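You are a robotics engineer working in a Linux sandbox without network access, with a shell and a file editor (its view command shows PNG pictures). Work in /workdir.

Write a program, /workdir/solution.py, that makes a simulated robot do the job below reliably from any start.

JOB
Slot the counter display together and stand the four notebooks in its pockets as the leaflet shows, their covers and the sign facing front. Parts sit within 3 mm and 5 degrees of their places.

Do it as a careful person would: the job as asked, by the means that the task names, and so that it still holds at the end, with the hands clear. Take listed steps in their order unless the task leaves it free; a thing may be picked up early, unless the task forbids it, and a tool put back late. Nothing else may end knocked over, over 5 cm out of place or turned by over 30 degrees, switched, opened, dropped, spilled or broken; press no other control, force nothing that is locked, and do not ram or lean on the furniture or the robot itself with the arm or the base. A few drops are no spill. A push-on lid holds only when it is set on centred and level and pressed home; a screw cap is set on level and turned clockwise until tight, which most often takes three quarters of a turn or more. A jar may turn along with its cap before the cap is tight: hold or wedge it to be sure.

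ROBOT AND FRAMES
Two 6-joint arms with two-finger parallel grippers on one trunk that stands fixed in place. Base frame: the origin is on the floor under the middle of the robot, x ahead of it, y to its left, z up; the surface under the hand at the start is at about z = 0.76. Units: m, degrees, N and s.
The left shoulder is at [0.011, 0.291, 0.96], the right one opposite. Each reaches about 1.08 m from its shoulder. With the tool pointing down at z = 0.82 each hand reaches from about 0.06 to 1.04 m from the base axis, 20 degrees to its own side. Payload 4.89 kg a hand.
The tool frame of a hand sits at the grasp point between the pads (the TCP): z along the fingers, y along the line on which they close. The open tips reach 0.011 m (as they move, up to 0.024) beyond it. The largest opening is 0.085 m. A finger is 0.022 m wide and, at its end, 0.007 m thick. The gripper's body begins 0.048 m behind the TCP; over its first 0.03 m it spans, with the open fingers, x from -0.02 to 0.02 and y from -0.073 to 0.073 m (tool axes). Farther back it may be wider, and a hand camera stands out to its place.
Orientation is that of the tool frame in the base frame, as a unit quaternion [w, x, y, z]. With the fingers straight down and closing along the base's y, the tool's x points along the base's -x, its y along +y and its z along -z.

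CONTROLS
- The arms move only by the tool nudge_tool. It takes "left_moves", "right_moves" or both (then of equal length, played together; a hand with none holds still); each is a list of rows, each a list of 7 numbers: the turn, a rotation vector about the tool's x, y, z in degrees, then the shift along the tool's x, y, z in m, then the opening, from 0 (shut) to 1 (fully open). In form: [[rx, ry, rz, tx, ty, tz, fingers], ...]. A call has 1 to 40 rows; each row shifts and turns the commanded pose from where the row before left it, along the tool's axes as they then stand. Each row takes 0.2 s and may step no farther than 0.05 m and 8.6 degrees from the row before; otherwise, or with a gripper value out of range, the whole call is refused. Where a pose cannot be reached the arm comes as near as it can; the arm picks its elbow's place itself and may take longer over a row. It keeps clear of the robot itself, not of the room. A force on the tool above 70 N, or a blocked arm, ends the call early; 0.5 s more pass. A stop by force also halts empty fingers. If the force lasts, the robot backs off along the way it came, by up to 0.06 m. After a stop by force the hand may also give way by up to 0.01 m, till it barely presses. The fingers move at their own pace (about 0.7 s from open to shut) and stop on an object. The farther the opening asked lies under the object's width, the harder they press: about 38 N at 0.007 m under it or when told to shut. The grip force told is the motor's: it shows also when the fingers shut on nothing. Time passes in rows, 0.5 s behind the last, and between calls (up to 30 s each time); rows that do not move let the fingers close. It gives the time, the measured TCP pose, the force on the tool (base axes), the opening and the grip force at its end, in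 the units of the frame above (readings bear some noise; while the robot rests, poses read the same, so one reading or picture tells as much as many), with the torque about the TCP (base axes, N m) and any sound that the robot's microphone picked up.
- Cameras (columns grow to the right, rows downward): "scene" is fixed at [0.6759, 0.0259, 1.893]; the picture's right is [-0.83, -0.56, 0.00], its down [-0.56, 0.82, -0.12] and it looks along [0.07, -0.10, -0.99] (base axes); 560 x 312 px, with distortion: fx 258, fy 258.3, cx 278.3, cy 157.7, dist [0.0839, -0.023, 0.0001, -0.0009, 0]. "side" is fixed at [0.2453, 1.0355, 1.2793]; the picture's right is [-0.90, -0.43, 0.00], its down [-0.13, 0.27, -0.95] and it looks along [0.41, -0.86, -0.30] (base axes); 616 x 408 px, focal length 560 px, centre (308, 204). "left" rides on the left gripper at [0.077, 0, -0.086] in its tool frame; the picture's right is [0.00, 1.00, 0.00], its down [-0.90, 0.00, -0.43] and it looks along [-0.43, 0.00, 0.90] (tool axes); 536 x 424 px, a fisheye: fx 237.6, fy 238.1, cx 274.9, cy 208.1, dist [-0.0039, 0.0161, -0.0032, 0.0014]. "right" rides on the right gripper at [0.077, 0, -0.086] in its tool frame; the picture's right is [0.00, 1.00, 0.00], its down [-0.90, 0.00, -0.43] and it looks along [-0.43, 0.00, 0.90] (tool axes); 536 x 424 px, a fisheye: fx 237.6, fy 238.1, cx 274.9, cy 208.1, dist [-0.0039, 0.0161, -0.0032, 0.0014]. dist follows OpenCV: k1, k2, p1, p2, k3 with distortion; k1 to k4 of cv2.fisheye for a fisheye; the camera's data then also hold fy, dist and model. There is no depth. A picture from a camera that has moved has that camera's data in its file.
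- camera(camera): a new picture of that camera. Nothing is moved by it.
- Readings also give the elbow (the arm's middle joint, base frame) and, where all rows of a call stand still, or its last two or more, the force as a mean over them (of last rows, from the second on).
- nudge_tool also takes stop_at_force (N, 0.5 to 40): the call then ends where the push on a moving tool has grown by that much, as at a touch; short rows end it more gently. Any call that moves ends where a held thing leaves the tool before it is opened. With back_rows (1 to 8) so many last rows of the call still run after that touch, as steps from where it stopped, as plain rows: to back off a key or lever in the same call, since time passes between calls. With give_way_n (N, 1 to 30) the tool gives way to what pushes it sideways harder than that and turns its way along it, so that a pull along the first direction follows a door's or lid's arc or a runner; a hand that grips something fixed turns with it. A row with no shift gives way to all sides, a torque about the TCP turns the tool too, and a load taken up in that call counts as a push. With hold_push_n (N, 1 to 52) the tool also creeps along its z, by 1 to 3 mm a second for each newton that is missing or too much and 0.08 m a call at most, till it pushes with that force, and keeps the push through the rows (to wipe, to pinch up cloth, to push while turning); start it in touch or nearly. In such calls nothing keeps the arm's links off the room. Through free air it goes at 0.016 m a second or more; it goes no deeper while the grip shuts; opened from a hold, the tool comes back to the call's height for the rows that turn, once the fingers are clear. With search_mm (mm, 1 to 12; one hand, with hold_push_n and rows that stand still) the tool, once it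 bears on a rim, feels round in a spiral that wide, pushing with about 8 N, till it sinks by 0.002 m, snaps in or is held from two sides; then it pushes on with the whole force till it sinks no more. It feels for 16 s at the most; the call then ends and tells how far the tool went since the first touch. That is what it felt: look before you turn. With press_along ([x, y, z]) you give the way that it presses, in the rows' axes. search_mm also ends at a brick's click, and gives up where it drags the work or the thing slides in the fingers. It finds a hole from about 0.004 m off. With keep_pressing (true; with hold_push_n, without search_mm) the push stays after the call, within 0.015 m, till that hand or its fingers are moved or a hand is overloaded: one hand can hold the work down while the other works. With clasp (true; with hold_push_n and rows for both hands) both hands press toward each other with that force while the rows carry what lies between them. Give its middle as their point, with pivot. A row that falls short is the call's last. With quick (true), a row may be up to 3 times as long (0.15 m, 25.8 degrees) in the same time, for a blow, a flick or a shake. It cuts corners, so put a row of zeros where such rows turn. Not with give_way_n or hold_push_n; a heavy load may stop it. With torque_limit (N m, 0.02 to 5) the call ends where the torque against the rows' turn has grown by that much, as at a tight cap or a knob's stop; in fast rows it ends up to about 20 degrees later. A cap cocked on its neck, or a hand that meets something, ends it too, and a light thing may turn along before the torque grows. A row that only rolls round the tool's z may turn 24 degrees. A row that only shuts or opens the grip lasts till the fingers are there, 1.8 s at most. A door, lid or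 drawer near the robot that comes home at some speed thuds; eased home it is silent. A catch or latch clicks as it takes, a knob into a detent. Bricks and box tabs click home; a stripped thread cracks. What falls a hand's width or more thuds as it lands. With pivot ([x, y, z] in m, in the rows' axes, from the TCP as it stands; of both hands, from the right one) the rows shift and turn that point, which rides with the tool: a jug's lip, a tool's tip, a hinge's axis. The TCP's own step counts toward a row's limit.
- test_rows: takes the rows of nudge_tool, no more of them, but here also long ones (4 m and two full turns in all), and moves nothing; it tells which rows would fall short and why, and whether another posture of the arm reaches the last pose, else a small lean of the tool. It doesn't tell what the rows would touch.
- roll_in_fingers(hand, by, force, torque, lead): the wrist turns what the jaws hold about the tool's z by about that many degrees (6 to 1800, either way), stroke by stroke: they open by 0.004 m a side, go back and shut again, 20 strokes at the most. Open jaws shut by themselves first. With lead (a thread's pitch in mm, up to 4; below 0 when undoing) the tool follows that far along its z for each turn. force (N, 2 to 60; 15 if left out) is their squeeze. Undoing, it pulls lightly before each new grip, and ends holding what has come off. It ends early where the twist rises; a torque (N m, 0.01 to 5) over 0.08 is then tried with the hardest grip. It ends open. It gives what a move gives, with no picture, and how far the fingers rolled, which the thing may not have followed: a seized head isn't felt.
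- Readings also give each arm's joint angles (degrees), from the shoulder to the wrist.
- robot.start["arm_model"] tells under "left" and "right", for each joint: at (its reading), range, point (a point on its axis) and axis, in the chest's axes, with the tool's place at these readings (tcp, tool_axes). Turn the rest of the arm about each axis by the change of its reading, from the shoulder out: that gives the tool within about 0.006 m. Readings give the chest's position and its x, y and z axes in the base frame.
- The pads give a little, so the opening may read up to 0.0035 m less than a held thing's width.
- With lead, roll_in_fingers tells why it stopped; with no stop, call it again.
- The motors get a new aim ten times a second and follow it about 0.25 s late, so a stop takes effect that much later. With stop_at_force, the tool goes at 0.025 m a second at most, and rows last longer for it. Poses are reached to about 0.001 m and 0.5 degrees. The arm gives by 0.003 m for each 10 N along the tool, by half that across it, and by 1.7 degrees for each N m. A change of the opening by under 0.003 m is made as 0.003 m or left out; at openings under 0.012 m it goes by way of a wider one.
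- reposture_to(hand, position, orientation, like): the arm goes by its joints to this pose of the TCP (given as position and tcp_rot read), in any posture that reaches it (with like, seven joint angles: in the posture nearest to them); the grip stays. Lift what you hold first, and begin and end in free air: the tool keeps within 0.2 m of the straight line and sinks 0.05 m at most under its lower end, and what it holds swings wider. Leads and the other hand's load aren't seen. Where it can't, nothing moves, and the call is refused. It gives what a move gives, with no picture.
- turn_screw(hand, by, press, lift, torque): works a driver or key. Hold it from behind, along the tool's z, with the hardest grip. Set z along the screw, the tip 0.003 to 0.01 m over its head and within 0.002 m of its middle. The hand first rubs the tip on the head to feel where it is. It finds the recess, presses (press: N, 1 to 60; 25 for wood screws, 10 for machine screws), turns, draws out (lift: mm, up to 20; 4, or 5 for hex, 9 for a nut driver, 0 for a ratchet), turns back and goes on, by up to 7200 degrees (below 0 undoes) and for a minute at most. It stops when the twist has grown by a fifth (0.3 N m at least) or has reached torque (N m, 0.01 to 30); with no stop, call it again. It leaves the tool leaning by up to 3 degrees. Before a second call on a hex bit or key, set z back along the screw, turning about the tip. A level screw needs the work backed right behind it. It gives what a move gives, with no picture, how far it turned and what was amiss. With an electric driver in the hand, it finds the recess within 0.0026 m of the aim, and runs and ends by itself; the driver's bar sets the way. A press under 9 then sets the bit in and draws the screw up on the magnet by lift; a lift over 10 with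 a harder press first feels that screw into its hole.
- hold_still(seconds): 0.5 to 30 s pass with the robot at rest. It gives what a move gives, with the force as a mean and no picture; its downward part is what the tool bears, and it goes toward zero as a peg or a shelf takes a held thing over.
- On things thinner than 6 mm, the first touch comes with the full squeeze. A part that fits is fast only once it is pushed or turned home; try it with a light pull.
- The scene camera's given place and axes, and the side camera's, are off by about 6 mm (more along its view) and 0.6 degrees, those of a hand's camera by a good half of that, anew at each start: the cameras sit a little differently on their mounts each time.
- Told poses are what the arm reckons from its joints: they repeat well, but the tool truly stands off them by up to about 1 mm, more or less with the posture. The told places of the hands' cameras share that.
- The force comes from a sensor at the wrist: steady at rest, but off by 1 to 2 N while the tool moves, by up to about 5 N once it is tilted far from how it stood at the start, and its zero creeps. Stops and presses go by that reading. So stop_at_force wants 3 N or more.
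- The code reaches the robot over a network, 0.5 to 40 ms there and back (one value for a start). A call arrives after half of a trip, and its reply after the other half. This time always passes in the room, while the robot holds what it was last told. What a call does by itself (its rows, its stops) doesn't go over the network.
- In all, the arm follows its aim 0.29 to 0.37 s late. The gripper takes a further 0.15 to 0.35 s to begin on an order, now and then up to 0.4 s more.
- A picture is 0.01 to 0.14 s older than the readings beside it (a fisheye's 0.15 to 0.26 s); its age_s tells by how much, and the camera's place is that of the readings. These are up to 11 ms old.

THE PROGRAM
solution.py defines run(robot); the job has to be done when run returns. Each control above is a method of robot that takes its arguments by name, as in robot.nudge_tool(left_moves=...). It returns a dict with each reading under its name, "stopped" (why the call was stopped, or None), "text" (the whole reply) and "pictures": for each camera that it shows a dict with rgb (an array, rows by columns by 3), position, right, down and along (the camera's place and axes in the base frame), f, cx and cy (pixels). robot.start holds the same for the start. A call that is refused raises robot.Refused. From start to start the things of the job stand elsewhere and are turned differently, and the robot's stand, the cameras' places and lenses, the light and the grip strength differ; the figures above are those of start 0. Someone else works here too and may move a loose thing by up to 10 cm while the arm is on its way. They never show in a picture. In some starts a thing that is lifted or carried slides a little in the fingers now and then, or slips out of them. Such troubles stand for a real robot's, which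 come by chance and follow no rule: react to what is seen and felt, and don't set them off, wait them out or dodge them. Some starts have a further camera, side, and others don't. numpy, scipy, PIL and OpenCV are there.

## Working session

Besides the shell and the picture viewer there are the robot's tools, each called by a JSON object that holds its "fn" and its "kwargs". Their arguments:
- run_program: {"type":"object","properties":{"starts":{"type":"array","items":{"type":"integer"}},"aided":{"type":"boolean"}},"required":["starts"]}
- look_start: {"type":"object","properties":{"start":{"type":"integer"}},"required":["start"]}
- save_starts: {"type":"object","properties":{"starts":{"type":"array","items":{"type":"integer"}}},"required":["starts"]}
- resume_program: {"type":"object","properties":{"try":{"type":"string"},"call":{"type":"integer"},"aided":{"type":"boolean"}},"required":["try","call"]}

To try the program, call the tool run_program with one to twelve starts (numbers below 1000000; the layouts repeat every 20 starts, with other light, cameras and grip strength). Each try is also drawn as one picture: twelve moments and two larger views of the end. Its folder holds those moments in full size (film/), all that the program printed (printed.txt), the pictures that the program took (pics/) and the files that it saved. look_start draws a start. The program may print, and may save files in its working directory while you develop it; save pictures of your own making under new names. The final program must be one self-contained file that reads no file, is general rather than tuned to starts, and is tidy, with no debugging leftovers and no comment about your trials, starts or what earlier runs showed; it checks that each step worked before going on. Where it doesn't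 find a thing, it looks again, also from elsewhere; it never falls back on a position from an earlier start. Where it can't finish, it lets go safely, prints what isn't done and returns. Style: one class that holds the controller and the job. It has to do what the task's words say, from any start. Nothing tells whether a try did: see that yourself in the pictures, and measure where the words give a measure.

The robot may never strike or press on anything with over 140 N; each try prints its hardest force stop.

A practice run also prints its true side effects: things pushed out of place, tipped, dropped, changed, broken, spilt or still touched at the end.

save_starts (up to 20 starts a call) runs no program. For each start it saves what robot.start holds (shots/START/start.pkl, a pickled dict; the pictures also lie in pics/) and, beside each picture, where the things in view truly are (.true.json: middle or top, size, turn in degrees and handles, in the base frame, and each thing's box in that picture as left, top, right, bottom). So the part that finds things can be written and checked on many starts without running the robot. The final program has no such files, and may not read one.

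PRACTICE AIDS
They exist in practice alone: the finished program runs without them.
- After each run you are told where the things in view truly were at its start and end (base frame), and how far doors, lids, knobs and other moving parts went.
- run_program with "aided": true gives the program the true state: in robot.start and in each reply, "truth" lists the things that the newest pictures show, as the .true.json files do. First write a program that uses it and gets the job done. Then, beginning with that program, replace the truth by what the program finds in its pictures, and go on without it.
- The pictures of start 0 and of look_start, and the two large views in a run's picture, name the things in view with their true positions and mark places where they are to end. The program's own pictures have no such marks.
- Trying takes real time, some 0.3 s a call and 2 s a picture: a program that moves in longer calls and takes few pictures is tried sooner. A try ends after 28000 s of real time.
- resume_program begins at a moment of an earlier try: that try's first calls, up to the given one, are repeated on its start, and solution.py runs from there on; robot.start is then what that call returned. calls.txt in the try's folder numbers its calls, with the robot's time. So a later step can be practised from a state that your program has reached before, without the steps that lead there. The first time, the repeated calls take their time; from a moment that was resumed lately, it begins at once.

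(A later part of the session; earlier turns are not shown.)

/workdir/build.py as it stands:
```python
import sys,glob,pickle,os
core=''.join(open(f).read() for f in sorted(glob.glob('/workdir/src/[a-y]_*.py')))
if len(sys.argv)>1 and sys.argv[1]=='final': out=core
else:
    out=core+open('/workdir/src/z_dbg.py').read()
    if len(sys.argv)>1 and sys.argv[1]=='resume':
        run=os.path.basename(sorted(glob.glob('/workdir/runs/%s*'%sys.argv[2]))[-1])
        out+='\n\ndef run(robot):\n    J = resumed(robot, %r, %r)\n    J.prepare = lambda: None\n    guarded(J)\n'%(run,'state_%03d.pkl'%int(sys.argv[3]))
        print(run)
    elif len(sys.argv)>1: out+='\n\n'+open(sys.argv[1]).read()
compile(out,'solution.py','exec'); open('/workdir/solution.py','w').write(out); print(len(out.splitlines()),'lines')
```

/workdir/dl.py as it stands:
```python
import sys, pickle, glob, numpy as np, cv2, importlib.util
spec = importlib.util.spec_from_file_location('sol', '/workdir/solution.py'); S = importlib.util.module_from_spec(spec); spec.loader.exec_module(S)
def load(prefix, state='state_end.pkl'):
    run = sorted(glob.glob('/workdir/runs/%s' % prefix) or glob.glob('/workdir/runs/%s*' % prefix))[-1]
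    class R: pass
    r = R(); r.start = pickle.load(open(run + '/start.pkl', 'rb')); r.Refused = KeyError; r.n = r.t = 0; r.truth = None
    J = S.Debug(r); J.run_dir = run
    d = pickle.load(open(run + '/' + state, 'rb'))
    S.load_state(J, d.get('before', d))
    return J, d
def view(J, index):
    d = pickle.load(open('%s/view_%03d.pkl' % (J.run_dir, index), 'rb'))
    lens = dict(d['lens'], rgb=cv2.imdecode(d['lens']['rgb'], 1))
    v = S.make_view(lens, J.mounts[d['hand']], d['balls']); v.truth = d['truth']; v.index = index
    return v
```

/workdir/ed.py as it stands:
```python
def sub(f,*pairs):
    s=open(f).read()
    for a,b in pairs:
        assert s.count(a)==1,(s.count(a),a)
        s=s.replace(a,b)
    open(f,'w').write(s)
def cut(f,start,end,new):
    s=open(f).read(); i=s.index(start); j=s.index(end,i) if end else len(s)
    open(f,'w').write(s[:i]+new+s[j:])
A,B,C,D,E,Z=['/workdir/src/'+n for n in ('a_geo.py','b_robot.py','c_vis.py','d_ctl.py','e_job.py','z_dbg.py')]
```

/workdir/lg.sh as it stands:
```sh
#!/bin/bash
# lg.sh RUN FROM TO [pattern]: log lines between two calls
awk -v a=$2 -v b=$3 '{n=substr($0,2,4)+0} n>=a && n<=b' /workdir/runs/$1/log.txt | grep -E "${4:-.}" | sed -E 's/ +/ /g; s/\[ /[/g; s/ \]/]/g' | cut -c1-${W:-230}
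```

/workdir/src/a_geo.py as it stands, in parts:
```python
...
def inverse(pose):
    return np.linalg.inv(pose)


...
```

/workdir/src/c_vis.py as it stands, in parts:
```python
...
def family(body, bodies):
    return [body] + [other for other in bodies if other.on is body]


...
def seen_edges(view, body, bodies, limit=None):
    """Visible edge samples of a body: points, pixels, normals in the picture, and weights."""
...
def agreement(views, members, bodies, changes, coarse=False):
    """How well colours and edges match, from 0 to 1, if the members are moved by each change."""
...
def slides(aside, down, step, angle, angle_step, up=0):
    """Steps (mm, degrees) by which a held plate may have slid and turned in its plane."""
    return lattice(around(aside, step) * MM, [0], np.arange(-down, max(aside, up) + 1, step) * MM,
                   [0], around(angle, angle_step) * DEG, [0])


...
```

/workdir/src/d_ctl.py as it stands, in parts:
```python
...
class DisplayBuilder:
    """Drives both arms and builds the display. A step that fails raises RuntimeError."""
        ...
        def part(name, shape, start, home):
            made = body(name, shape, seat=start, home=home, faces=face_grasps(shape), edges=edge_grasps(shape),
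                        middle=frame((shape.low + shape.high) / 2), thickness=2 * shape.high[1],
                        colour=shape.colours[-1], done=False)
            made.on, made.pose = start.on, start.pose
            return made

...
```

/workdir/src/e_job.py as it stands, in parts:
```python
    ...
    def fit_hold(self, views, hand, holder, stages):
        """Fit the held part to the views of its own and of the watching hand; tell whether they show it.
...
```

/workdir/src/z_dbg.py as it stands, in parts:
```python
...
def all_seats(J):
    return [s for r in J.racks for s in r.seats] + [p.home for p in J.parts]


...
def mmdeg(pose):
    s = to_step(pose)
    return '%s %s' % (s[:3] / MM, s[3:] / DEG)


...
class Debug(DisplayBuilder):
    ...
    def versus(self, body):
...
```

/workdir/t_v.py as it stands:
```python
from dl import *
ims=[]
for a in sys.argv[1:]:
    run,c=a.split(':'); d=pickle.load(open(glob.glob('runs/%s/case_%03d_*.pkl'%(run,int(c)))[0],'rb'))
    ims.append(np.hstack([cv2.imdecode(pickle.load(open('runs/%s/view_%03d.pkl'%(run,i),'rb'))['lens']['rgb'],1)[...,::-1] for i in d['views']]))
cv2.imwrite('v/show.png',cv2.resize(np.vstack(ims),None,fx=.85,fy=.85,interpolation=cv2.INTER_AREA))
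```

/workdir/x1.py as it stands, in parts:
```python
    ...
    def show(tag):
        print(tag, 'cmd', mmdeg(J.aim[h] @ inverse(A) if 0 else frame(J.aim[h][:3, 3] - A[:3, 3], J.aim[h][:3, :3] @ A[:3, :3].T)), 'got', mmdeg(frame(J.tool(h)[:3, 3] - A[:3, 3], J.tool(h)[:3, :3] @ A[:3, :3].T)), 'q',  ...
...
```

```bash
cd /workdir && W=260 ./lg.sh 083_start314 36 170; python3 t_v.py 083_start314:32 083_start314:33 083_start314:35
```

```text
[36 83s] calibrate right [-2.83 2.39 4.49] [0.1 -0.2 -0.16] base [749.2 20.61 758.81] sup 0.94 case 6
[36 83s] locate panel rack True agree [0.89 0.65] sup [0.78 0.68 0.81 0.81 0.68] moved [1.19 2.01 0.36] [0.01 -0.06 -0.2] case 7
[36 83s] locate notebook rack True agree [0.85 0.69] sup [0.8 0.75 0.78 0.79 0.73] moved [2.82 4.39 -1.25] [0. -0.01 -0.03] vs truth [-2.4 0.97 -0.75] yaw -0.0 tilt 0 case 8
[36 83s] locate cheek rack True agree [0.94 0.54] sup [0.57 0.76 0.72 0.78] moved [2.36 -4.93 -0.88] [0. 0. 0.32] vs truth [-1.94 0.74 -0.88] yaw -0.7 tilt 0 case 9
[36 83s] find leaflet score 0.78 [943.04 58.87 758.81] -0.0 case 10
[36 83s] locate leaflet True agree [0.7 0.81] sup [0.93] moved [-0.2 -0.81 0.32] [0.15 -0.02 0.28] case 11
[36 83s] === MOVE left cheek to base right x 0 z -19 lean 30 flip 0 cost 0.36
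[38 95s] locate cheek rack True agree [0.95 0.66] sup [0.68 0.77 0.7 0.77] moved [-0.18 -0.1 0.16] [0.03 -0.01 -0.1] vs truth [-2.13 0.63 -0.71] yaw -0.8 tilt 0 case 12
[41 104s] locate cheek rack True agree [0.95 0.7] sup [0.69 0.84 0.82 0.79] moved [-0.16 0.05 -0.21] [-0.04 0.03 0.] vs truth [-2.28 0.69 -0.93] yaw -0.8 tilt 0 case 13
[44 110s] grip right x 0 z -19 lean 30 flip 0 gap 4.0 force 35.8 final True
[45 113s] send right 18 {} err [1.2 0.08 1.54] [0.02 0.04 -0.05] F [-0.6 -1. -1.4] gap 0.0 stopped in row 16 (right hand): the held thing left the tool; the commanded pose is now the measured one []
[45 113s] !!! FAIL RuntimeError('the left cheek left the fingers')
[45 113s] === MOVE left cheek to base None x 0 z -96 lean 180 flip 0 cost inf
[55 184s] locate base True agree [0.9 0.84] sup [0.92] moved [0.74 -0.82 1.29] [-0.11 0.13 -0.17] vs truth [-0.09 -0.21 0.11] yaw -0.3 tilt 0 case 14
[55 184s] locate notebook rack True agree [0.81 0.65] sup [0.68 0.84 0.83 0.81 0.86] moved [0.33 0.6 0.67] [-0.07 0.04 0.14] vs truth [-1.95 0.42 -0.09] yaw 0.1 tilt 0 case 15
[55 184s] locate cheek rack True agree [0.96 0.61] sup [0.7 0.7 0.72] moved [0.1 -0.38 1.05] [0.06 0. 0.3] vs truth [-2.16 0.3 0.12] yaw -0.5 tilt 0 case 16
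[55 184s] !!! hunt left cheek True lead 119 at [786.47 -143.87 806.29] normal [-0.05 1. -0.] up [1. 0.05 0.] sup 0.73 vs truth [-0.53 0.13 0.29] yaw -39.9 tilt 90 case 17
[65 233s] locate base True agree [0.9 0.84] sup [0.92] moved [0.45 0.43 -0.33] [0.07 -0.01 0.14] vs truth [0.36 0.18 -0.23] yaw -0.2 tilt 0 case 18
[65 233s] locate notebook rack True agree [0.75 0.59] sup [0.65 0.75 0.81 0.76 0.87] moved [-0.73 0.17 0.39] [0.04 0.04 -0.05] vs truth [-1.53 1.02 0.3] yaw 0.1 tilt 0 case 19
[65 233s] locate cheek rack True agree [0.97 0.64] sup [0.72 0.77 0.79] moved [0.76 0.13 -0.4] [-0.07 -0.02 -0.22] vs truth [-1.42 0.48 -0.28] yaw -0.7 tilt 0 case 20
[65 233s] !!! hunt left cheek True lead 1 at [787.03 -143.47 805.75] normal [-0.05 1. -0.] up [1. 0.05 0.] sup 0.77 vs truth [0.03 0.53 -0.25] yaw 11.2 tilt 90 case 21
[67 262s] take right faces F [0.5 -0.9 0.6] [0.4 -1.4 -0.5]
[70 288s] sight True left cheek [0. 0.68 -0.07] [0.54 -0.13 0.46] match 0.67 sup 0.76 vs truth [-0.08 1.21 -0.25] yaw -25.5 tilt 90 case 22
[73 295s] grip right x 0 z -35 lean 75 flip 0 gap 4.0 force 35.9 final False
[75 303s] draw_out True dF [-0.2 0.6 -2.5]
[75 303s] !!! hand_over from right
[80 314s] sight True left cheek [-0.47 0.63 0.59] [0.32 -0.25 -0.32] match 0.73 sup 0.73 vs truth [-0.57 0.37 0.24] yaw -0.9 tilt 45 case 23
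[80 314s] take left faces F [-0.7 -1.2 -0.4] [-1. -1.5 -2.7]
[84 323s] sight True left cheek [0.67 -0.18 -0.88] [0.59 0.04 -0.04] match 0.70 sup 0.63 vs truth [-0.6 0.14 -0.86] yaw -1.0 tilt 45 case 24
[87 329s] grip left x 42 z 0 lean 0 flip 0 gap 4.0 force 36.0 final True
[94 352s] hold left cheek vs seat [0.39 -0.12 61.47] [-0.05 0.18 -0.1] | in hand [-0.36 -0.33 0.37] [-0.14 0.3 0.05] | holder [-0.28 -0.35 -0.59] [-0.04 -0.05 0.01] sup 0.89 0.92 case 25
[97 355s] hold left cheek vs seat [-0.76 -0.44 18.9] [-0.26 0.17 -0.31] | in hand [-0.39 -0.09 -0.07] [-0.17 -0.03 -0.11] | holder [0.17 0.03 0.05] [0.04 -0.03 0.1] sup 0.90 0.93 case 26
[98 358s] lower 4 vs seat [-0.38 -0.44 11.61] [-0.26 0.06 -0.31] dF [-0.4 0.4 -0.6]
[99 360s] send left 8 {'stop_at_force': 13.0} err [0.02 0.28 -2.8] [0.04 0.12 -0.04] F [0.4 -0.5 5.2] gap 4.0 []
[99 360s] lower 13 vs seat [-0.8 -0.14 0.5] [-0.26 0.17 -0.19] dF [0.6 0.1 6.5]
[101 360s] pushed left cheek vs seat [-0.49 -0.02 0.55] [-0.08 0.19 -0.14] | in hand [0.11 0.09 -0.02] [0.16 -0.02 0.] | holder [-0.29 -0.03 -0.04] [-0.02 -0.03 -0.05] sup 0.86 vs truth [0.77 -0.14 -0.19] yaw -0.3 tilt 0 case 27
[104 371s] way left left cheek z [0.21 0. -0.98] y [0.85 0.5 0.18] tip [13.93 103. 99.9] room [11.15 6.95 6.83]
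[108 396s] send left 12 {'stop_at_force': 40} err [-1.18 -0.03 -5.43] [-0.25 -0.33 0.49] F [-2.4 -0.5 12.4] gap 0.0 []
[108 396s] press [0. 0. -9.] [-3.45] left -3.5 d [-0.6 -1.04] F [-2.4 -0.5 12.4] 
[112 405s] locate base True agree [0.9 0.72] sup [0.86 0.79] moved [-0.09 -0.39 -0.4] [0.05 0.15 -0.01] vs truth [-0.11 -0.57 -1.21] yaw -0.2 tilt 0 case 28
[112 405s] seated left cheek True [0.18 0.12 0.22] [0.75 0.01 0.33] sup 0.79 vs truth [0.53 -1.13 -1.02] yaw 0.1 tilt 0 case 29
[112 405s] === MOVE middle cheek to base right x 12 z -7 lean 0 flip 0 cost 0.14
[115 414s] locate cheek rack True agree [0.94 0.64] sup [0.74 0.8 0.71] moved [-1.37 0.44 -1.08] [0.03 0.03 -0.02] vs truth [-2.8 0.85 -1.36] yaw -0.7 tilt 0 case 30
[118 422s] locate cheek rack True agree [0.93 0.7] sup [0.57 0.86 0.81] moved [0.6 0. 0.06] [-0.05 0. 0.05] vs truth [-2.19 0.89 -1.3] yaw -0.7 tilt 0 case 31
[121 428s] grip right x 12 z -7 lean 0 flip 0 gap 4.0 force 35.7 final True
[126 446s] hold middle cheek vs seat [1.12 -1.06 60.92] [0.1 0.36 -0.22] | in hand [0. 0. 0.] [0. 0. 0.] | holder [-0.77 1.21 0.44] [0.08 -0.11 0.1] sup 0.36 0.87 case 32
[127 448s] !!! FAIL RuntimeError('the middle cheek does not show in the fingers')
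[127 448s] === MOVE middle cheek to base right x 6 z -15 lean 0 flip 0 cost 0.07
[131 455s] hold middle cheek vs seat [-0.14 -0.72 60.85] [-0.38 0.06 -0.31] | in hand [0. 0. 0.] [0. 0. 0.] | holder [0.04 -0.01 -0.19] [0.02 -0.05 0.09] sup 0.36 0.90 case 33
[132 457s] !!! FAIL RuntimeError('the middle cheek does not show in the fingers')
[132 457s] === MOVE middle cheek to base right x 6 z -15 lean 0 flip 0 cost 0.07
[137 471s] hold middle cheek vs seat [0.35 -0.47 60.79] [0.06 -0.41 0.23] | in hand [0. 0. 0.] [0. 0. 0.] | holder [-0.21 -0.05 -0.12] [-0.1 0.13 0.03] sup 0.31 0.83 case 34
[138 473s] !!! FAIL RuntimeError('the middle cheek does not show in the fingers')
[138 473s] === MOVE middle cheek to base right x 6 z -15 lean 0 flip 0 cost 0.07
[142 485s] hold middle cheek vs seat [0.11 0.12 60.71] [0.24 0.35 0.37] | in hand [0. 0. 0.] [0. 0. 0.] | holder [-0.04 0.32 0.22] [0.05 -0.07 -0.14] sup 0.32 0.89 case 35
[143 487s] !!! FAIL RuntimeError('the middle cheek does not show in the fingers')
[143 487s] === MOVE middle cheek to base left x 6 z -15 lean 0 flip 0 cost 0.07
[147 493s] hold middle cheek vs seat [-0.64 0.36 60.94] [-0.35 0.16 -0.24] | in hand [0. 0. 0.] [0. 0. 0.] | holder [0.05 -0.19 0.02] [0.02 -0.04 0.04] sup 0.33 0.91 case 36
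[148 496s] !!! FAIL RuntimeError('the middle cheek does not show in the fingers')
[148 496s] === MOVE middle cheek to base left x 6 z -15 lean 0 flip 0 cost 0.07
[152 503s] hold middle cheek vs seat [0.38 -0.51 61.72] [0.01 -0.32 -0.11] | in hand [0. 0. 0.] [0. 0. 0.] | holder [0.07 0.16 -0.07] [-0.02 0.02 -0.02] sup 0.34 0.90 case 37
[153 506s] !!! FAIL RuntimeError('the middle cheek does not show in the fingers')
[158 517s] hold middle cheek vs seat [0.71 0.75 62.41] [0.31 0.13 0.13] | in hand [0. 0. 0.] [0. 0. 0.] | holder [-0.34 -0.18 -0.09] [0.07 -0.04 -0.05] sup 0.32 0.68 case 38
[166 541s] final left cheek [0. -0. 0.] tilt 0 [0.764, 0.86]
[166 541s] final middle cheek [0. 103. 0.] tilt 0 [0.764, 0.86]
[166 541s] final right cheek [21. -103. -6.] tilt 90 [0.76, 0.852]
[166 541s] final low panel [62. 275. 12.5] tilt 0 [0.768, 0.873]
[166 541s] final medium panel [46. 275. -0.] tilt 0 [0.768, 0.873]
[166 541s] final tall panel [30. 275. -12.5] tilt 0 [0.768, 0.873]
[166 541s] final green notebook [-140.75 -311.5 -12.] tilt 0 [0.768, 0.914]
[166 541s] final red notebook [-140.75 -414.5 -12.] tilt 0 [0.768, 0.914]
[166 541s] final purple notebook [-110.75 -330.5 -42.] tilt 0 [0.768, 0.914]
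[166 541s] final orange notebook [-156.75 -414.5 -42.] tilt 0 [0.768, 0.914]
[166 541s] final sign [40. 249. -11.5] tilt 2 [0.768, 0.993]
[166 541s] END
```

View /workdir/v/show.png

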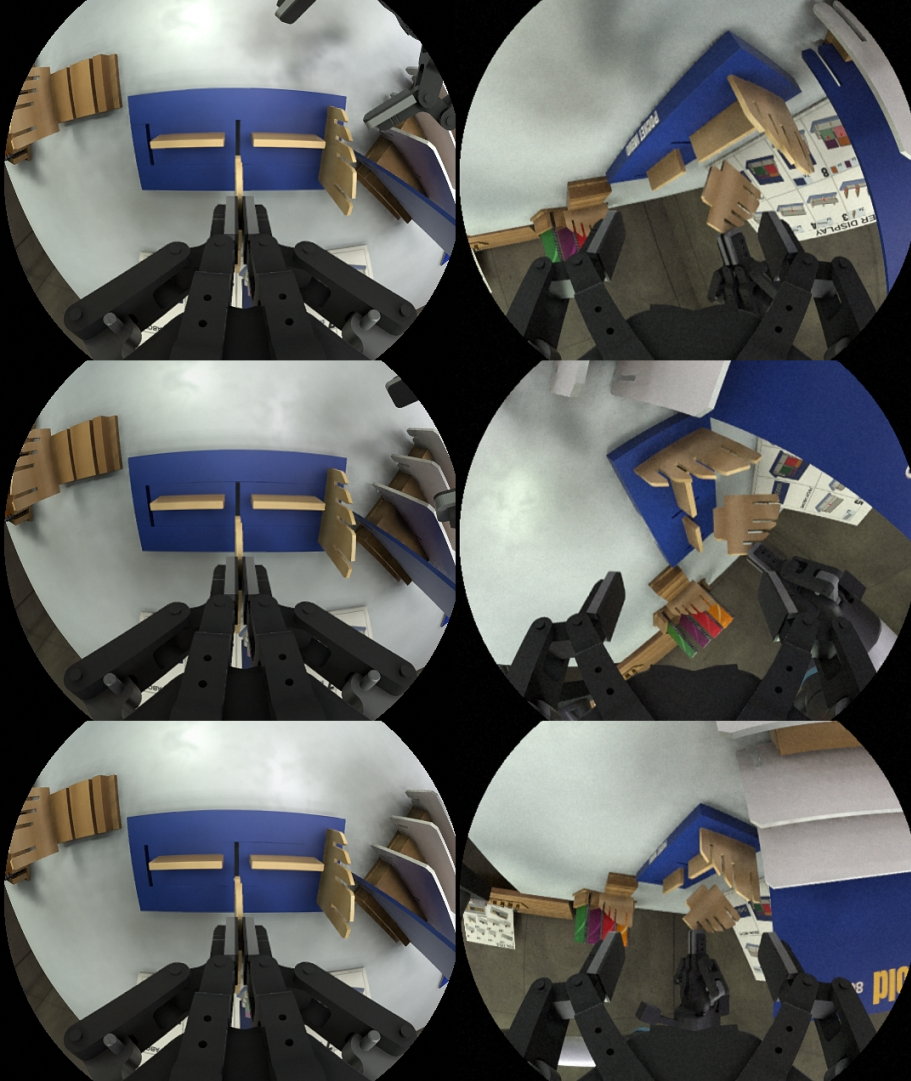

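```bash
cd /workdir && python3 build.py && cat src/c_vis.py | sed -n 1,430p
```

```text
2831 lines


# ---------------------------------------------------------------- pictures

def project(lens, points):
    """Pixels of points given in the axes of a fisheye camera."""
    radius = np.hypot(points[..., 0], points[..., 1]) + 1e-12
    angle = np.arctan2(radius, points[..., 2])
    square, k = angle * angle, lens["dist"]
    scale = angle * (1 + square * (k[0] + square * (k[1] + square * (k[2] + square * k[3])))) / radius
    return np.stack([lens["f"] * points[..., 0] * scale + lens["cx"],
                     lens["fy"] * points[..., 1] * scale + lens["cy"]], -1)


def in_picture(lens, pixels):
    rows, columns = lens["rgb"].shape[:2]
    x, y = pixels[..., 0], pixels[..., 1]
    return ((x > 4) & (x < columns - 5) & (y > 4) & (y < rows - 5)
            & (np.hypot(x - lens["cx"], y - lens["cy"]) < 1.07 * lens["f"]))


def hidden(eye, points, bodies, balls):
    """Which points the bodies or the balls hide from the eye."""
    covered = np.zeros(len(points), bool)
    for body in bodies:
        local = inverse(body.pose)
        start = carry(local, eye)
        rays = carry(local, points) - start
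        rays[np.abs(rays) < 1e-9] = 1e-9
        for block in body.shape.solids:
            near, far = (block.low + CELL - start) / rays, (block.high - CELL - start) / rays
            enter = np.maximum(np.minimum(near, far).max(1), 0)
            leave = np.minimum(np.maximum(near, far).min(1), 1)
            hit = np.nonzero(enter < leave)[0]
            if block.field is not None and len(hit):
                along = enter[hit, None] + (leave - enter)[hit, None] * np.linspace(0, 1, 24)
                depth = outline_distance(block, start[0] + along * rays[hit, :1],
                                         start[2] + along * rays[hit, 2:])
                hit = hit[(depth < -1.5 * CELL).any(1)]
            covered[hit] = True
    centres, radii = balls[:, :3] - eye, balls[:, 3]
    square = np.sum(centres ** 2, 1) - radii ** 2
    centres, square = centres[square > 0], square[square > 0]
    free = np.nonzero(~covered)[0]
    lengths = np.linalg.norm(points[free] - eye, axis=1)
    along = unit(points[free] - eye) @ centres.T
    covered[free] = ((along > np.sqrt(square)) & (along < lengths[:, None])).any(1)
    return covered


# Hue (degrees) and saturation ranges after white balance.
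TINTS = {"wood": (33, 15, 0.26, 0.68), "orange": (30, 14, 0.68, 1.1), "blue": (229, 20, 0.24, 1.1),
         "green": (126, 30, 0.24, 1.1), "purple": (317, 18, 0.32, 1.1), "red": (355, 14, 0.45, 1.1),
         "white": (0, 200, -0.1, 0.23)}
BINS = 8
GAMMA = 1.3


def warmth(balanced, pale):
    """How clearly each pixel is warmer than the pale pixels far around it, from 0 to 1."""
    red, green, blue = cv2.split(cv2.GaussianBlur(balanced, (0, 0), 1.3))
    level = np.clip(128 + 1000 * (red - blue) / (green + 0.01), 0, 255)
    neutral = 255 * (np.indices(pale[::8, ::8].shape).sum(0) % 2)
    usual = cv2.medianBlur(np.where(pale[::8, ::8], level[::8, ::8], neutral).astype(np.uint8), 27)
    return np.clip((level - cv2.resize(np.clip(usual, 90, 145), level.shape[::-1]) - 13) / 20, 0, 1)


def tint_maps(rgb):
    """How well each pixel matches each of the kit's colours."""
    smooth = cv2.GaussianBlur(rgb.astype(np.float32), (0, 0), 0.6)
    _, saturation, value = cv2.split(cv2.cvtColor(smooth, cv2.COLOR_RGB2HSV))
    pale = (saturation < 0.25) & (value < 248)
    pale &= value >= 0.7 * np.percentile(value[pale], 95)
    white = np.median(smooth[pale], 0)
    hue, saturation, value = cv2.split(cv2.cvtColor(smooth / white, cv2.COLOR_RGB2HSV))
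    maps = {}
    for name, (centre, width, least, most) in TINTS.items():
        off = np.abs((hue - centre + 180) % 360 - 180)
        floor = 0.35 if least < 0 else 0.12
        terms = ((width - off) / 6, (saturation - least) / 0.08, (most - saturation) / 0.08,
                 (value - floor) / 0.1)
        maps[name] = np.prod([np.clip(0.5 + term, 0, 1) for term in terms], 0)
    maps["cream"] = maps["white"] * warmth(smooth / white, maps["white"] > 0.8)
    maps["any"] = np.full_like(value, 0.5)
    return maps


def ridge_maps(rgb):
    """Edge strength from 0 to 1 for each direction: sharp, and widened for coarse searches."""
    smooth = cv2.GaussianBlur(rgb.astype(np.float32), (0, 0), 0.7)
    gx, gy = (cv2.Sobel(smooth, cv2.CV_32F, *order) / 8 for order in ((1, 0), (0, 1)))
    total = np.sqrt(np.sum(gx * gx + gy * gy, 2)) + 1e-6
    sharp = []
    for angle in np.arange(BINS) * np.pi / BINS:
        across = np.linalg.norm(gx * np.float32(np.cos(angle)) + gy * np.float32(np.sin(angle)), axis=2)
        sharp.append(total ** 2 / (total ** 2 + 60) * (across / total) ** 6)
    wide = [cv2.GaussianBlur(cv2.dilate(layer, np.ones((3, 3))), (0, 0), 1.5) for layer in sharp]
    return np.stack(sharp), np.stack(wide)


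def camera_pose(picture):
    u, _, v = np.linalg.svd(np.array([picture[key] for key in ("right", "down", "along")]).T)
    return frame(picture["position"], u @ v)


def make_view(picture, mount, balls):
    tints = tint_maps(picture["rgb"])
    stacks = [np.stack(list(tints.values())), *ridge_maps(picture["rgb"])]
    colours, *ridges = ((255 * stack + 0.5).astype(np.uint8) for stack in stacks)
    return Record(lens=picture, told=camera_pose(picture), mount=mount, slack=np.eye(4), balls=balls,
                  image=picture["rgb"].astype(np.float32), names=list(tints), tints=colours, ridges=ridges)


def eye_of(view):
    return view.told @ view.mount.pose @ view.slack


def family(body, bodies):
    return [body] + [other for other in bodies if other.on is body]


def relocate(body, pose, bodies):
    """Put a body, with all that stands on it, at a pose."""
    change = pose @ inverse(body.pose)
    for member in family(body, bodies):
        member.pose = change @ member.pose


def seen_edges(view, body, bodies, limit=None):
    """Visible edge samples of a body: points, pixels, normals in the picture, and weights."""
    edges = body.shape.edges
    edges = edges[::1 + len(edges) // limit] if limit else edges
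    eye = eye_of(view)
    points = carry(body.pose, edges[:, 0])
    way, first, second = (edges[:, i] @ body.pose[:3, :3].T for i in (1, 2, 3))
    toward = unit(eye[:3, 3] - points)
    facing = np.stack([np.sum(first * toward, 1), np.sum(second * toward, 1)])
    outline = facing.min(0) < 0
    pixels = project(view.lens, carry(inverse(eye), points))
    along = project(view.lens, carry(inverse(eye), points + MM * way)) - pixels
    length = np.linalg.norm(along, axis=1)
    distinct = facing[1] > -0.3 if body.shape.two_tone else outline | (facing.min(0) > 0.35)
    keep = (facing.max(0) > 0) & distinct & (length > 0.2) & in_picture(view.lens, pixels)
    keep[keep] = ~hidden(eye[:3, 3], points[keep], bodies, view.balls)
    normals = unit(along)[:, ::-1] * (1, -1)
    weights = np.where(outline | body.shape.two_tone, 1.0, 0.5) * np.minimum(length, 1.5)
    return points[keep], pixels[keep], normals[keep], weights[keep]


def vagueness(view, body, bodies):
    """How uncertain a view would leave the place of a plate's foot within its plane (mm a pixel)."""
    points, pixels, normals, weights = seen_edges(view, body, bodies)
    steps = np.diag(spread(1, 1))[[0, 2, 4]]
    changes = inverse(eye_of(view)) @ body.pose @ to_pose(steps) @ inverse(body.pose)
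    slopes = np.sum((project(view.lens, carry(changes, points)) - pixels) * normals, 2)
    return np.sqrt(np.trace(inverse((slopes * weights) @ slopes.T + 0.1 * np.eye(3))))


def seen_skin(view, body, bodies, limit):
    """Visible samples of a body's faces, with their colours and how squarely they show."""
    eye = eye_of(view)
    points = carry(body.pose, body.shape.skin[:, 0])
    normals = body.shape.skin[:, 1] @ body.pose[:3, :3].T
    facing = np.sum(normals * unit(eye[:3, 3] - points), 1)
    keep = np.nonzero((facing > 0.05) & ((points[:, 2] > TABLE + 3 * MM) | (normals[:, 2] > 0.7)))[0]
    stride = max(1.0, len(keep) / limit)
    keep = np.random.default_rng(0).permutation(keep)[:limit]
    keep = keep[~hidden(eye[:3, 3], points[keep], bodies, view.balls)]
    keep = keep[in_picture(view.lens, project(view.lens, carry(inverse(eye), points[keep])))]
    return points[keep], body.shape.colours[keep], facing[keep] * stride


def look_up(view, maps, layers, points, changes):
    """Values of the maps, from 0 to 1, at points, for each change of their pose."""
    pixels = project(view.lens, carry(inverse(eye_of(view)) @ changes, points))
    column = np.clip(pixels[..., 0] + 0.5, 0, maps.shape[2] - 1).astype(int)
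    row = np.clip(pixels[..., 1] + 0.5, 0, maps.shape[1] - 1).astype(int)
    return maps[layers, row, column] / 255


def agreement(views, members, bodies, changes, coarse=False):
    """How well colours and edges match, from 0 to 1, if the members are moved by each change."""
    sums = np.zeros((2, len(changes)))
    totals = np.full((2, 1), 1e-6)
    limit = (500 if coarse else 1600) // len(members)
    for view in views:
        for body in members:
            points, colours, weights = seen_skin(view, body, bodies, limit // 2)
            layers = np.array([view.names.index(colour) for colour in colours], int)
            sums[0] += look_up(view, view.tints, layers, points, changes) @ weights
            totals[0] += weights.sum()
            points, _, normals, weights = seen_edges(view, body, bodies, limit)
            weights = weights * (1 + len(body.shape.edges) // limit)
            layers = np.round(np.arctan2(normals[:, 1], normals[:, 0]) / np.pi * BINS).astype(int)
            sums[1] += look_up(view, view.ridges[coarse], layers % BINS, points, changes) @ weights
            totals[1] += weights.sum()
    return sums / (totals + 10)


def search(views, body, bodies, steps, pivot=np.eye(4), coarse=False):
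    """Move a body by the best of the steps (about a pivot in its frame); give the score."""
    centre = body.pose @ pivot
    changes = centre @ to_pose(steps) @ inverse(centre)
    scores = agreement(views, family(body, bodies), bodies, changes, coarse).mean(0)
    relocate(body, changes[scores.argmax()] @ body.pose, bodies)
    return scores.max()


def match_edges(view, body, bodies, reach):
    """Edge samples of a body with the places where the picture shows them."""
    points, pixels, normals, weights = seen_edges(view, body, bodies)
    if not len(points):
        return points, pixels, normals, weights, 0.0
    offsets = around(reach + 1, 0.25)
    lines = pixels[:, None] + offsets[:, None] * normals[:, None]
    profile = 0
    for aside in (-1, 0, 1):
        where = (lines + aside * normals[:, None, ::-1] * (1, -1)).astype(np.float32)
        profile = profile + cv2.remap(view.image, where[..., 0], where[..., 1], cv2.INTER_CUBIC) / 3
    profile = 255 * (np.maximum(profile, 0) / 255) ** GAMMA
    slope = np.linalg.norm(profile[:, 4:] - profile[:, :-4], axis=2)
    offsets = offsets[2:-2]
    peaks = (slope[:, 1:-1] >= slope[:, :-2]) & (slope[:, 1:-1] > slope[:, 2:])
    merit = peaks * np.sqrt(slope[:, 1:-1]) * np.exp(-(offsets[1:-1] / reach) ** 2)
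    best, rows = merit.argmax(1) + 1, np.arange(len(points))
    before, peak, after = (slope[rows, best + k] for k in (-1, 0, 1))
    found = offsets[best] + 0.125 * (before - after) / np.minimum(before - 2 * peak + after, -1e-6)
    strength = (merit.max(1) > 0) * peak ** 2 / (peak ** 2 + 100)
    return points, pixels + found[:, None] * normals, normals, weights * strength, weights.sum()


def refine(views, measured, bodies, free, reaches=(3, 2, 1.5, 1.5)):
    """Fit poses to the edges of the measured bodies.

    free lists (thing, spread, expected pose): a thing is a body (its pose is relative to what
    it stands on), a view (its camera's slack) or a camera mount. Each measured body is given
    its support, the share of its visible edges that the pictures bear out."""
    column = {id(thing): 6 * i for i, (thing, _, _) in enumerate(free)}
    size = 6 * len(free)

    def rigid(gradient, points, pose):
        local, gradient = carry(inverse(pose), points), gradient @ pose[:3, :3]
        return np.hstack([gradient, np.cross(local, gradient)])

    def present(thing):
        if hasattr(thing, "slack"):
            return thing.slack
        return thing.pose if thing.on is None else inverse(thing.on.pose) @ thing.pose

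    for reach in reaches:
        matches = []
        for view in views:
            for body in measured:
                points, *rest = match_edges(view, body, bodies, reach)
                matches.append((view, body, carry(inverse(body.pose), points), *rest))
        for _ in range(3):
            normal, pull = np.zeros((size, size)), np.zeros(size)
            tally = {id(body): np.zeros(2) for body in measured}
            for view, body, local, found, normals, weights, total in matches:
                eye, points = eye_of(view), carry(body.pose, local)
                probes = carry(inverse(eye), points + 1e-5 * np.eye(4, 3, -1)[:, None])
                misses = np.sum((project(view.lens, probes) - found) * normals, 2)
                miss, gradient = misses[0], (misses[1:] - misses[0]).T / 1e-5
                jacobian = np.zeros((len(points), size))
                for thing, sign in ((body, 1), (body.on, 1), (view, -1), (view.mount, -1)):
                    if id(thing) in column:
                        at = column[id(thing)]
                        jacobian[:, at:at + 6] = sign * rigid(gradient, points,
                                                              thing.pose if sign > 0 else eye)
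                trust = weights / (1 + (miss / (0.3 * reach)) ** 2)
                normal += jacobian.T @ (jacobian * trust[:, None])
                pull -= jacobian.T @ (miss * trust)
                tally[id(body)] += weights @ (np.abs(miss) < 0.8), total
            for thing, sigma, expected in free:
                at = slice(column[id(thing)], column[id(thing)] + 6)
                normal[at, at] += np.diag(1 / sigma ** 2)
                pull[at] -= to_step(inverse(expected) @ present(thing)) / sigma ** 2
            for (thing, _, _), step in zip(free, np.linalg.solve(normal, pull).reshape(-1, 6)):
                if hasattr(thing, "slack"):
                    thing.slack = thing.slack @ to_pose(step)
                else:
                    relocate(thing, thing.pose @ to_pose(step), bodies)
    for body in measured:
        body.support = tally[id(body)][0] / (tally[id(body)][1] + 10)


FLAT_PLAY = spread((5, 1e-3, 5), (1e-3, 5, 1e-3))
FREE_PLAY = spread((5, 3, 5), (3, 5, 3))


def slides(aside, down, step, angle, angle_step, up=0):
    """Steps (mm, degrees) by which a held plate may have slid and turned in its plane."""
    return lattice(around(aside, step) * MM, [0], np.arange(-down, max(aside, up) + 1, step) * MM,
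                   [0], around(angle, angle_step) * DEG, [0])


def leans(angle):
    """Steps by which a standing plate may lean out of its plane."""
    return lattice([0], [0], [0], around(angle, 0.3) * DEG, [0], [0])


SLIDES = ([], [slides(8, 40, 2, 6, 2), slides(3, 3, 1, 2, 0.5)],
          [slides(16, 40, 4, 28, 2), slides(4, 4, 1, 2, 0.5)],
          [slides(12, 36, 6, 120, 3), slides(6, 6, 1.5, 3, 0.5)])
PUSHED_BACK = ([], [slides(4, 2, 2, 12, 1.5, up=30), slides(2, 2, 1, 1.5, 0.5)])


def jitter(chance, play, count):
    """Random steps, each along some of the six freedoms."""
    return chance.normal(0, play, (count, 6)) * (chance.random((count, 6)) < 0.6)


def table_room(base, points):
    """How far a set of points, or each of a stack, is inside the working space round the base."""
    x, y, _ = np.moveaxis(carry(inverse(base.pose), points), -1, 0)
    return np.minimum(np.minimum(x + 0.42, 0.3 - x), 0.5 - np.abs(y)).min(-1)


def evidence(views, part, bodies, points):
    """How the views speak for (up to 1) or against a stray part at each point.

    Its colour tells little where a known body that has it as well lies behind the point,
    or the room beyond the working space."""
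    alike = [Record(pose=body.pose, shape=Record(solids=[block])) for body in bodies
             for block in body.shape.solids if block.colour in (part.colour, "cream")]
    total, count = np.zeros(len(points)), np.zeros(len(points))
    for view in views:
        eye = eye_of(view)
        layer = view.names.index("cream" if part.colour == "white" else part.colour)
        tint = look_up(view, view.tints, layer, points, STILL)[0]
        seen = in_picture(view.lens, project(view.lens, carry(inverse(eye), points)))
        seen[seen] = ~hidden(eye[:3, 3], points[seen], bodies, view.balls)
        tinted = seen & (tint > 0.2)
        rays = points - eye[:3, 3]
        ends = eye[:3, 3] + rays * (TABLE - eye[2, 3]) / np.minimum(rays[:, 2:], -MM)
        backed = table_room(part.home.on, ends[:, None]) < 0
        for aside in np.r_[np.eye(2), -np.eye(2)] @ eye[:3, :2].T * 3 * MM:
            backed[tinted] |= hidden(eye[:3, 3], 4 * (points[tinted] + aside) - 3 * eye[:3, 3], alike, NOWHERE)
        total += seen * (np.where(backed, 0.15, 1) * tint - (1 - tint))
        count += seen
    inside = np.min([body_clearance(np.insert(points, 3, 0, 1)[:, None], body) for body in bodies], 0) < -MM
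    return np.where(inside, -1, total / np.maximum(count, 2.5))


def likely_poses(views, part, bodies, spot):
    """Distinct poses near a spot on the table in which a part fills what shows in its colour.

    Gives the pose and its play: for poses flat on the table, free ones, and those in the part's last plane."""
    step, size = 7 * MM, np.array([87, 87, 42])
    corner = spot + (-0.3, -0.3, part.thickness / 2 - step)
    cells = lattice(*map(np.arange, size))
    inner = np.all((cells > 0) & (cells < size - 1), 1)
    points = corner + step * cells
    volume = np.full(len(cells), -1.0)
    for some in np.array_split(np.nonzero(inner)[0], 40):
        volume[some] = evidence(views, part, bodies, points[some])
    chance = np.random.default_rng(0)
    middle = part.middle[:3, 3]
    plate = chance.permutation(part.shape.skin[part.shape.skin[:, 1, 1] > 0.5, 0])[:120] * (1, 0, 1) - middle

    def rate(poses):
        index = np.clip(np.rint((carry(poses, plate) - corner) / step), 0, size - 1).astype(int)
        return volume.reshape(size)[tuple(np.moveaxis(index, -1, 0))].mean(1)

    def scattered(number, flat):
        odds = (np.maximum(volume, 0) ** 2 + 1e-12) * ((cells[:, 2] == 1) | (not flat))
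        yaws, spins, slopes, faces = chance.uniform(-1, 1, (4, number))
        slopes = np.where(faces > 0, 1, -1) * (np.pi / 2 if flat else np.arcsin(np.abs(slopes) ** 0.5))
        turns = Rotation.from_euler("ZXY", np.c_[np.pi * yaws, slopes, np.pi * spins]).as_rotvec()
        return to_pose(np.c_[points[chance.choice(len(points), number, p=odds / odds.sum())], turns])

    def improved(poses, play, count):
        scores = rate(poses)
        for scale in np.geomspace(6, 0.5, 80):
            trials = poses @ to_pose(jitter(chance, scale * play, len(poses)))
            ratings = rate(trials)
            poses = np.where((ratings > scores)[:, None, None], trials, poses)
            best = np.argsort(-np.maximum(ratings, scores))[:int(0.97 * len(poses))]
            poses, scores = poses[best], np.maximum(ratings, scores)[best]
        while len(poses) and count:
            yield poses[0] @ frame(-middle)
            distinct = np.linalg.norm(carry(poses, plate) - carry(poses[0], plate), axis=2).max(1) > 0.025
            poses, count = poses[distinct], count - 1

    yield from ((pose, FLAT_PLAY) for pose in improved(scattered(2000, True), FLAT_PLAY, 4))
    yield from ((pose, FREE_PLAY) for pose in improved(scattered(6000, False), FREE_PLAY, 8))
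    rolled = part.pose @ part.middle @ to_pose(chance.uniform(-1, 1, (3000, 6)) * (0.3, 0, 0.3, 0, np.pi, 0))
    yield from ((pose, FREE_PLAY) for pose in improved(rolled, FLAT_PLAY, 3))


def outlined_poses(views, part, spot):
    """Distinct poses, flat on the table near a spot, in which the views show a part's outline."""
    step, size, border = 2 * MM, 300, 85
    line = step * (np.arange(size + 2 * border) - size / 2 - border)
    plane = spot + lattice(line, line, [part.thickness]).reshape(len(line), len(line), 3)
    pixels = [project(view.lens, carry(inverse(eye_of(view)), plane)).astype(np.float32) for view in views]
    ridges = np.median([ridge_maps(cv2.remap(view.image, where, None, cv2.INTER_LINEAR))[1]
                        for view, where in zip(views, pixels)], 0)
    ridges -= [cv2.blur(layer, (21, 21)) for layer in ridges]
    outline, scores = part.shape.edges[part.shape.edges[:, 3, 1] > 0.5][::2], []
    poses = [turn("z", yaw) @ turn("x", 90) @ inverse(part.middle) for yaw in range(0, 360, 3)]
    for pose in poses:
        cells = np.rint(carry(pose, outline[:, 0]) / step).astype(int) + border
        ways = outline[:, 1] @ pose[:3, :3].T
        layers = np.round(np.arctan2(-ways[:, 1], ways[:, 0]) / np.pi * BINS).astype(int) % BINS
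        scores.append(sum(ridges[layer, x:x + size, y:y + size] for layer, (x, y, _) in zip(layers, cells)))
    scores = np.array(scores)
    for _ in range(3):
        index, x, y = np.unravel_index(scores.argmax(), scores.shape)
        yield frame(plane[x + border, y + border] - part.thickness / 2 * UP) @ poses[index], FLAT_PLAY
        scores[:, max(0, x - 12):x + 12, max(0, y - 12):y + 12] = 0


def print_match(views, part, bodies):
    """How the views speak for or against the pale marks that are printed on a part's faces."""
    total = 0.0
    for view, strips in product(views, part.shape.prints):
        eye, points = eye_of(view), carry(part.pose, strips.reshape(-1, 3))
        facing = np.sign(strips[0, 0, 1]) * unit(eye[:3, 3] - points.mean(0)) @ part.pose[:3, 1]
        seen = in_picture(view.lens, project(view.lens, carry(inverse(eye), points)))
        seen &= ~hidden(eye[:3, 3], points, bodies, view.balls)
        middle, *sides = np.log(0.03 + look_up(view, view.image.mean(2)[None], 0, points, STILL)).reshape(3, -1)
        paler = np.clip((middle - np.max(sides, 0)) / 0.2, 0, 1)
        total += max(0.0, facing) * np.mean(seen.reshape(3, -1).all(0) * (paler - 0.15))
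    return total / len(views)
```

```bash
cd /workdir && cat > t_ho.py <<'E'
from dl import *
ims=[]
for a in sys.argv[1:]:
    run,c=a.split(':'); J,d=load(run,'case_%03d_hold.pkl'%int(c)); hand=d['hand']; hold=J.held[hand]; part=hold.part
    V=[view(J,i) for i in d['views']]
    J.robot.truth=sum([v.truth or [] for v in V],[])
    print(a, J.versus(part), [ (t['centre'],t.get('tilt'),t['yaw'],t['foot_top_z']) for t in J.robot.truth if 'cheek' in t['name'] and 'holder' not in t['name']])
    v=V[1]; im=v.lens['rgb'][...,::-1].copy(); K=4
    P=S.seen_edges(v,part,J.bodies)[1]; c0=P.mean(0).astype(int)
    im=cv2.resize(im,None,fx=K,fy=K,interpolation=cv2.INTER_CUBIC)
    for p in P: cv2.circle(im,tuple(np.round((p+.5)*K).astype(int)),1,(0,255,255),-1)
    im=np.pad(im,((300,300),(300,300),(0,0)))
    ims.append(im[c0[1]*K+60:c0[1]*K+540,c0[0]*K+60:c0[0]*K+540])
cv2.imwrite('v/show.png',np.hstack(ims))
E
python3 t_ho.py 083_start314:32 083_start314:33 083_start314:35
```

```text
083_start314:32 vs truth [-42.66   0.23  12.05] yaw -0.3 tilt 46 [([0.75, 0.123, 0.812], 0, -90.0, [0.764, 0.86]), ([0.793, 0.019, 0.86], 46, -90.0, [0.794, 0.927]), ([0.673, -0.23, 0.816], 0, -87.0, [0.768, 0.864]), ([0.75, 0.123, 0.812], 0, -90.0, [0.764, 0.86]), ([0.793, 0.019, 0.86], 46, -90.0, [0.794, 0.927]), ([0.673, -0.23, 0.816], 0, -87.0, [0.768, 0.864])]
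083_start314:33 vs truth [-42.32   0.91  11.78] yaw -0.3 tilt 46 [([0.75, 0.123, 0.812], 0, -90.0, [0.764, 0.86]), ([0.791, 0.019, 0.86], 46, -90.0, [0.794, 0.927]), ([0.673, -0.23, 0.816], 0, -87.0, [0.768, 0.864]), ([0.75, 0.123, 0.812], 0, -90.0, [0.764, 0.86]), ([0.791, 0.019, 0.86], 46, -90.0, [0.794, 0.927]), ([0.673, -0.23, 0.816], 0, -87.0, [0.768, 0.864])]
083_start314:35 vs truth [-42.86   0.59  11.75] yaw 0.2 tilt 46 [([0.75, 0.123, 0.812], 0, -90.0, [0.764, 0.86]), ([0.792, 0.02, 0.86], 46, -90.0, [0.794, 0.927]), ([0.673, -0.23, 0.816], 0, -87.0, [0.768, 0.864]), ([0.75, 0.123, 0.812], 0, -90.0, [0.764, 0.86]), ([0.792, 0.02, 0.86], 46, -90.0, [0.794, 0.927]), ([0.673, -0.23, 0.816], 0, -87.0, [0.768, 0.864])]
```

View /workdir/v/show.png

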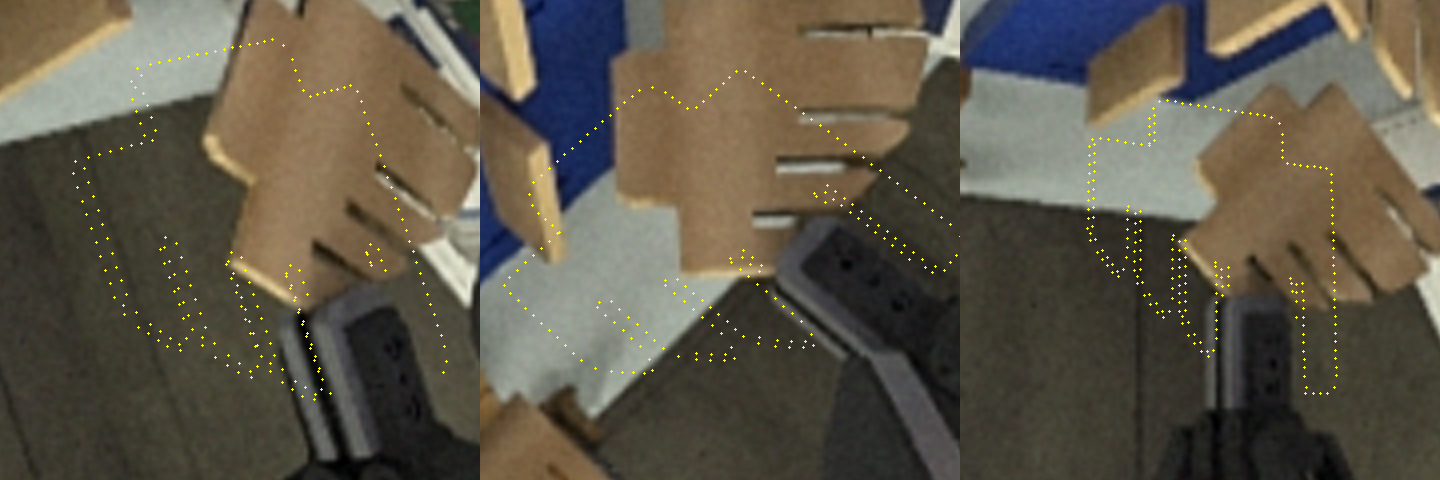

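```bash
cd /workdir && cp -r src src_083 && cat > e14.py <<'E'
from ed import *
sub(C,('''    scores = agreement(views, family(body, bodies), bodies, changes, coarse).mean(0)
''','''    scores = np.concatenate([agreement(views, family(body, bodies), bodies, some, coarse).mean(0)
                             for some in np.array_split(changes, 1 + len(changes) // 4000)])
'''),
('''          [slides(12, 36, 6, 120, 3), slides(6, 6, 1.5, 3, 0.5)])
''','''          [slides(12, 36, 6, 120, 3), slides(6, 6, 1.5, 3, 0.5)],
          [slides(72, 72, 6, 120, 4), slides(6, 6, 1.5, 4, 0.5)])
'''))
E
python3 e14.py && python3 build.py && cat > t_hf.py <<'E'
from dl import *
import time
for a in sys.argv[1:]:
    run,c=a.split(':'); J,d=load(run,'case_%03d_hold.pkl'%int(c)); hand=d['hand']; hold=J.held[hand]; part=hold.part
    V=[view(J,i) for i in d['views']]
    J.robot.truth=sum([v.truth or [] for v in V],[])
    t=time.time(); r=S.DisplayBuilder.fit_hold(J,V,hand,S.all_seats(J)[d['seat']].on,S.SLIDES)
    print(a,r,'sup %.2f'%part.support,J.versus(part),'grip at',S.mmdeg(S.inverse(hold.pose)),'%.1fs'%(time.time()-t))
E
python3 t_hf.py 083_start314:{32,33,34,35,36,37,38}
```

```text
2833 lines
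083_start314:32 True sup 0.79 vs truth [-1.01  0.23 -0.47] yaw -0.3 tilt 46 grip at [-58.25  -0.37  63.17] [ -0.09 134.17   0.24] 2.4s
083_start314:33 True sup 0.77 vs truth [-0.61  1.06 -0.38] yaw -0.7 tilt 46 grip at [-58.03  -0.55  63.4 ] [  0.01 134.38   0.24] 2.7s
083_start314:34 True sup 0.73 vs truth [-1.02  0.32 -1.39] yaw -0.0 tilt 45 grip at [-58.34  -0.51  63.27] [ -0.21 134.46   0.36] 2.6s
083_start314:35 True sup 0.69 vs truth [-1.27  1.36 -0.92] yaw 0.4 tilt 46 grip at [-58.33  -0.73  63.27] [ -0.08 134.12   0.3 ] 2.9s
083_start314:36 True sup 0.69 vs truth [-1.17  1.05 -1.13] yaw -0.6 tilt 46 grip at [-57.99  -0.25  63.25] [  0.07 134.35   0.11] 2.6s
083_start314:37 True sup 0.71 vs truth [-0.43  1.33 -1.16] yaw -0.3 tilt 45 grip at [-57.94  -0.52  63.49] [ -0.16 134.49   0.15] 2.7s
083_start314:38 True sup 0.74 vs truth [-1.01  1.3  -1.12] yaw -0.4 tilt 46 grip at [-58.07  -0.52  63.14] [ -0.1  134.43   0.24] 2.7s
```

```bash
cd /workdir && sed -n 119,128p runs/083_start314/calls.txt | cut -c1-260; cat > x72.py <<'E'
def run(robot):
    r = robot.camera(camera='scene')
    print(r['right_position'], r['right_finger_gap'])
    for t in r['truth']:
        if 'cheek' in t['name']:
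            print(t['name'], t['centre'], t.get('tilt'), t['yaw'], t['foot_top_z'])
    raise SystemError('probe only')
E
python3 build.py x72.py
```

```text
119 423.4 s nudge_tool
120 426.2 s nudge_tool
121 428.1 s nudge_tool
122 432.4 s nudge_tool
123 438.0 s nudge_tool
124 445.6 s nudge_tool
125 445.6 s camera
126 445.7 s camera
127 447.8 s nudge_tool
128 450.0 s nudge_tool
2842 lines
```

{"fn": "resume_program", "kwargs": {"try": "083_start314", "call": 122, "aided": true}}

```text
start 314: the program crashed; ended at 432 s after 1 calls; force stops 0; side effects: display cheek1 is still touched; picture: runs/084_start314/film.png
truly, at the start (base frame, m): plywood cheek middle [0.669, -0.15, 0.816], turned -87.0 degrees; plywood cheek middle [0.671, -0.19, 0.816], turned -87.0 degrees; plywood cheek middle [0.673, -0.23, 0.816], turned -87.0 degrees; low cross panel middle [0.696, 0.349, 0.795], turned -123.0 degrees; medium cross panel middle [0.738, 0.322, 0.808], turned -123.0 degrees; tall cross panel middle [0.78, 0.295, 0.82], turned -123.0 degrees; display sign middle [0.82, 0.269, 0.881], turned -123.0 degrees; green display notebook middle [0.585, -0.343, 0.841], turned -112.0 degrees; purple display notebook middle [0.631, -0.362, 0.841], turned -112.0 degrees; red display notebook middle [0.678, -0.38, 0.841], turned -112.0 degrees; orange display notebook middle [0.724, -0.399, 0.841], turned -112.0 degrees; notebook holder middle [0.655, -0.371, 0.781], turned -112.0 degrees; cheek holder middle [0.671, -0.19, 0.773], turned -87.0 degrees; display base middle [0.75, 0.02, 0.785], turned -90.0 degrees
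truly, at the end (base frame, m): plywood cheek middle [0.75, 0.123, 0.812], turned -90.0 degrees; plywood cheek middle [0.713, -0.188, 0.866], turned -87.0 degrees; plywood cheek middle [0.673, -0.23, 0.816], turned -87.0 degrees; low cross panel middle [0.696, 0.349, 0.795], turned -123.0 degrees; medium cross panel middle [0.738, 0.322, 0.808], turned -123.0 degrees; tall cross panel middle [0.78, 0.295, 0.82], turned -123.0 degrees; display sign middle [0.82, 0.269, 0.881], turned -123.0 degrees; green display notebook middle [0.585, -0.343, 0.841], turned -112.0 degrees; purple display notebook middle [0.631, -0.362, 0.841], turned -112.0 degrees; red display notebook middle [0.678, -0.38, 0.841], turned -112.0 degrees; orange display notebook middle [0.724, -0.399, 0.841], turned -112.0 degrees; cheek holder middle [0.671, -0.19, 0.773], turned -87.0 degrees; notebook holder middle [0.655, -0.371, 0.781], turned -112.0 degrees; display base middle [0.75, 0.02, 0.785], turned -90.0 degrees; leaflet middle [1.039, 0.059, 0.893], turned -90.0 degrees
Traceback (most recent call last):
  File "solution.py", line 2838, in run
    print(r['right_position'], r['right_finger_gap'])
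          ~^^^^^^^^^^^^^^^^^^
KeyError: 'right_position'
```

```bash
cd /workdir && python3 build.py resume 083_start314 127
```

```text
083_start314
2839 lines
```

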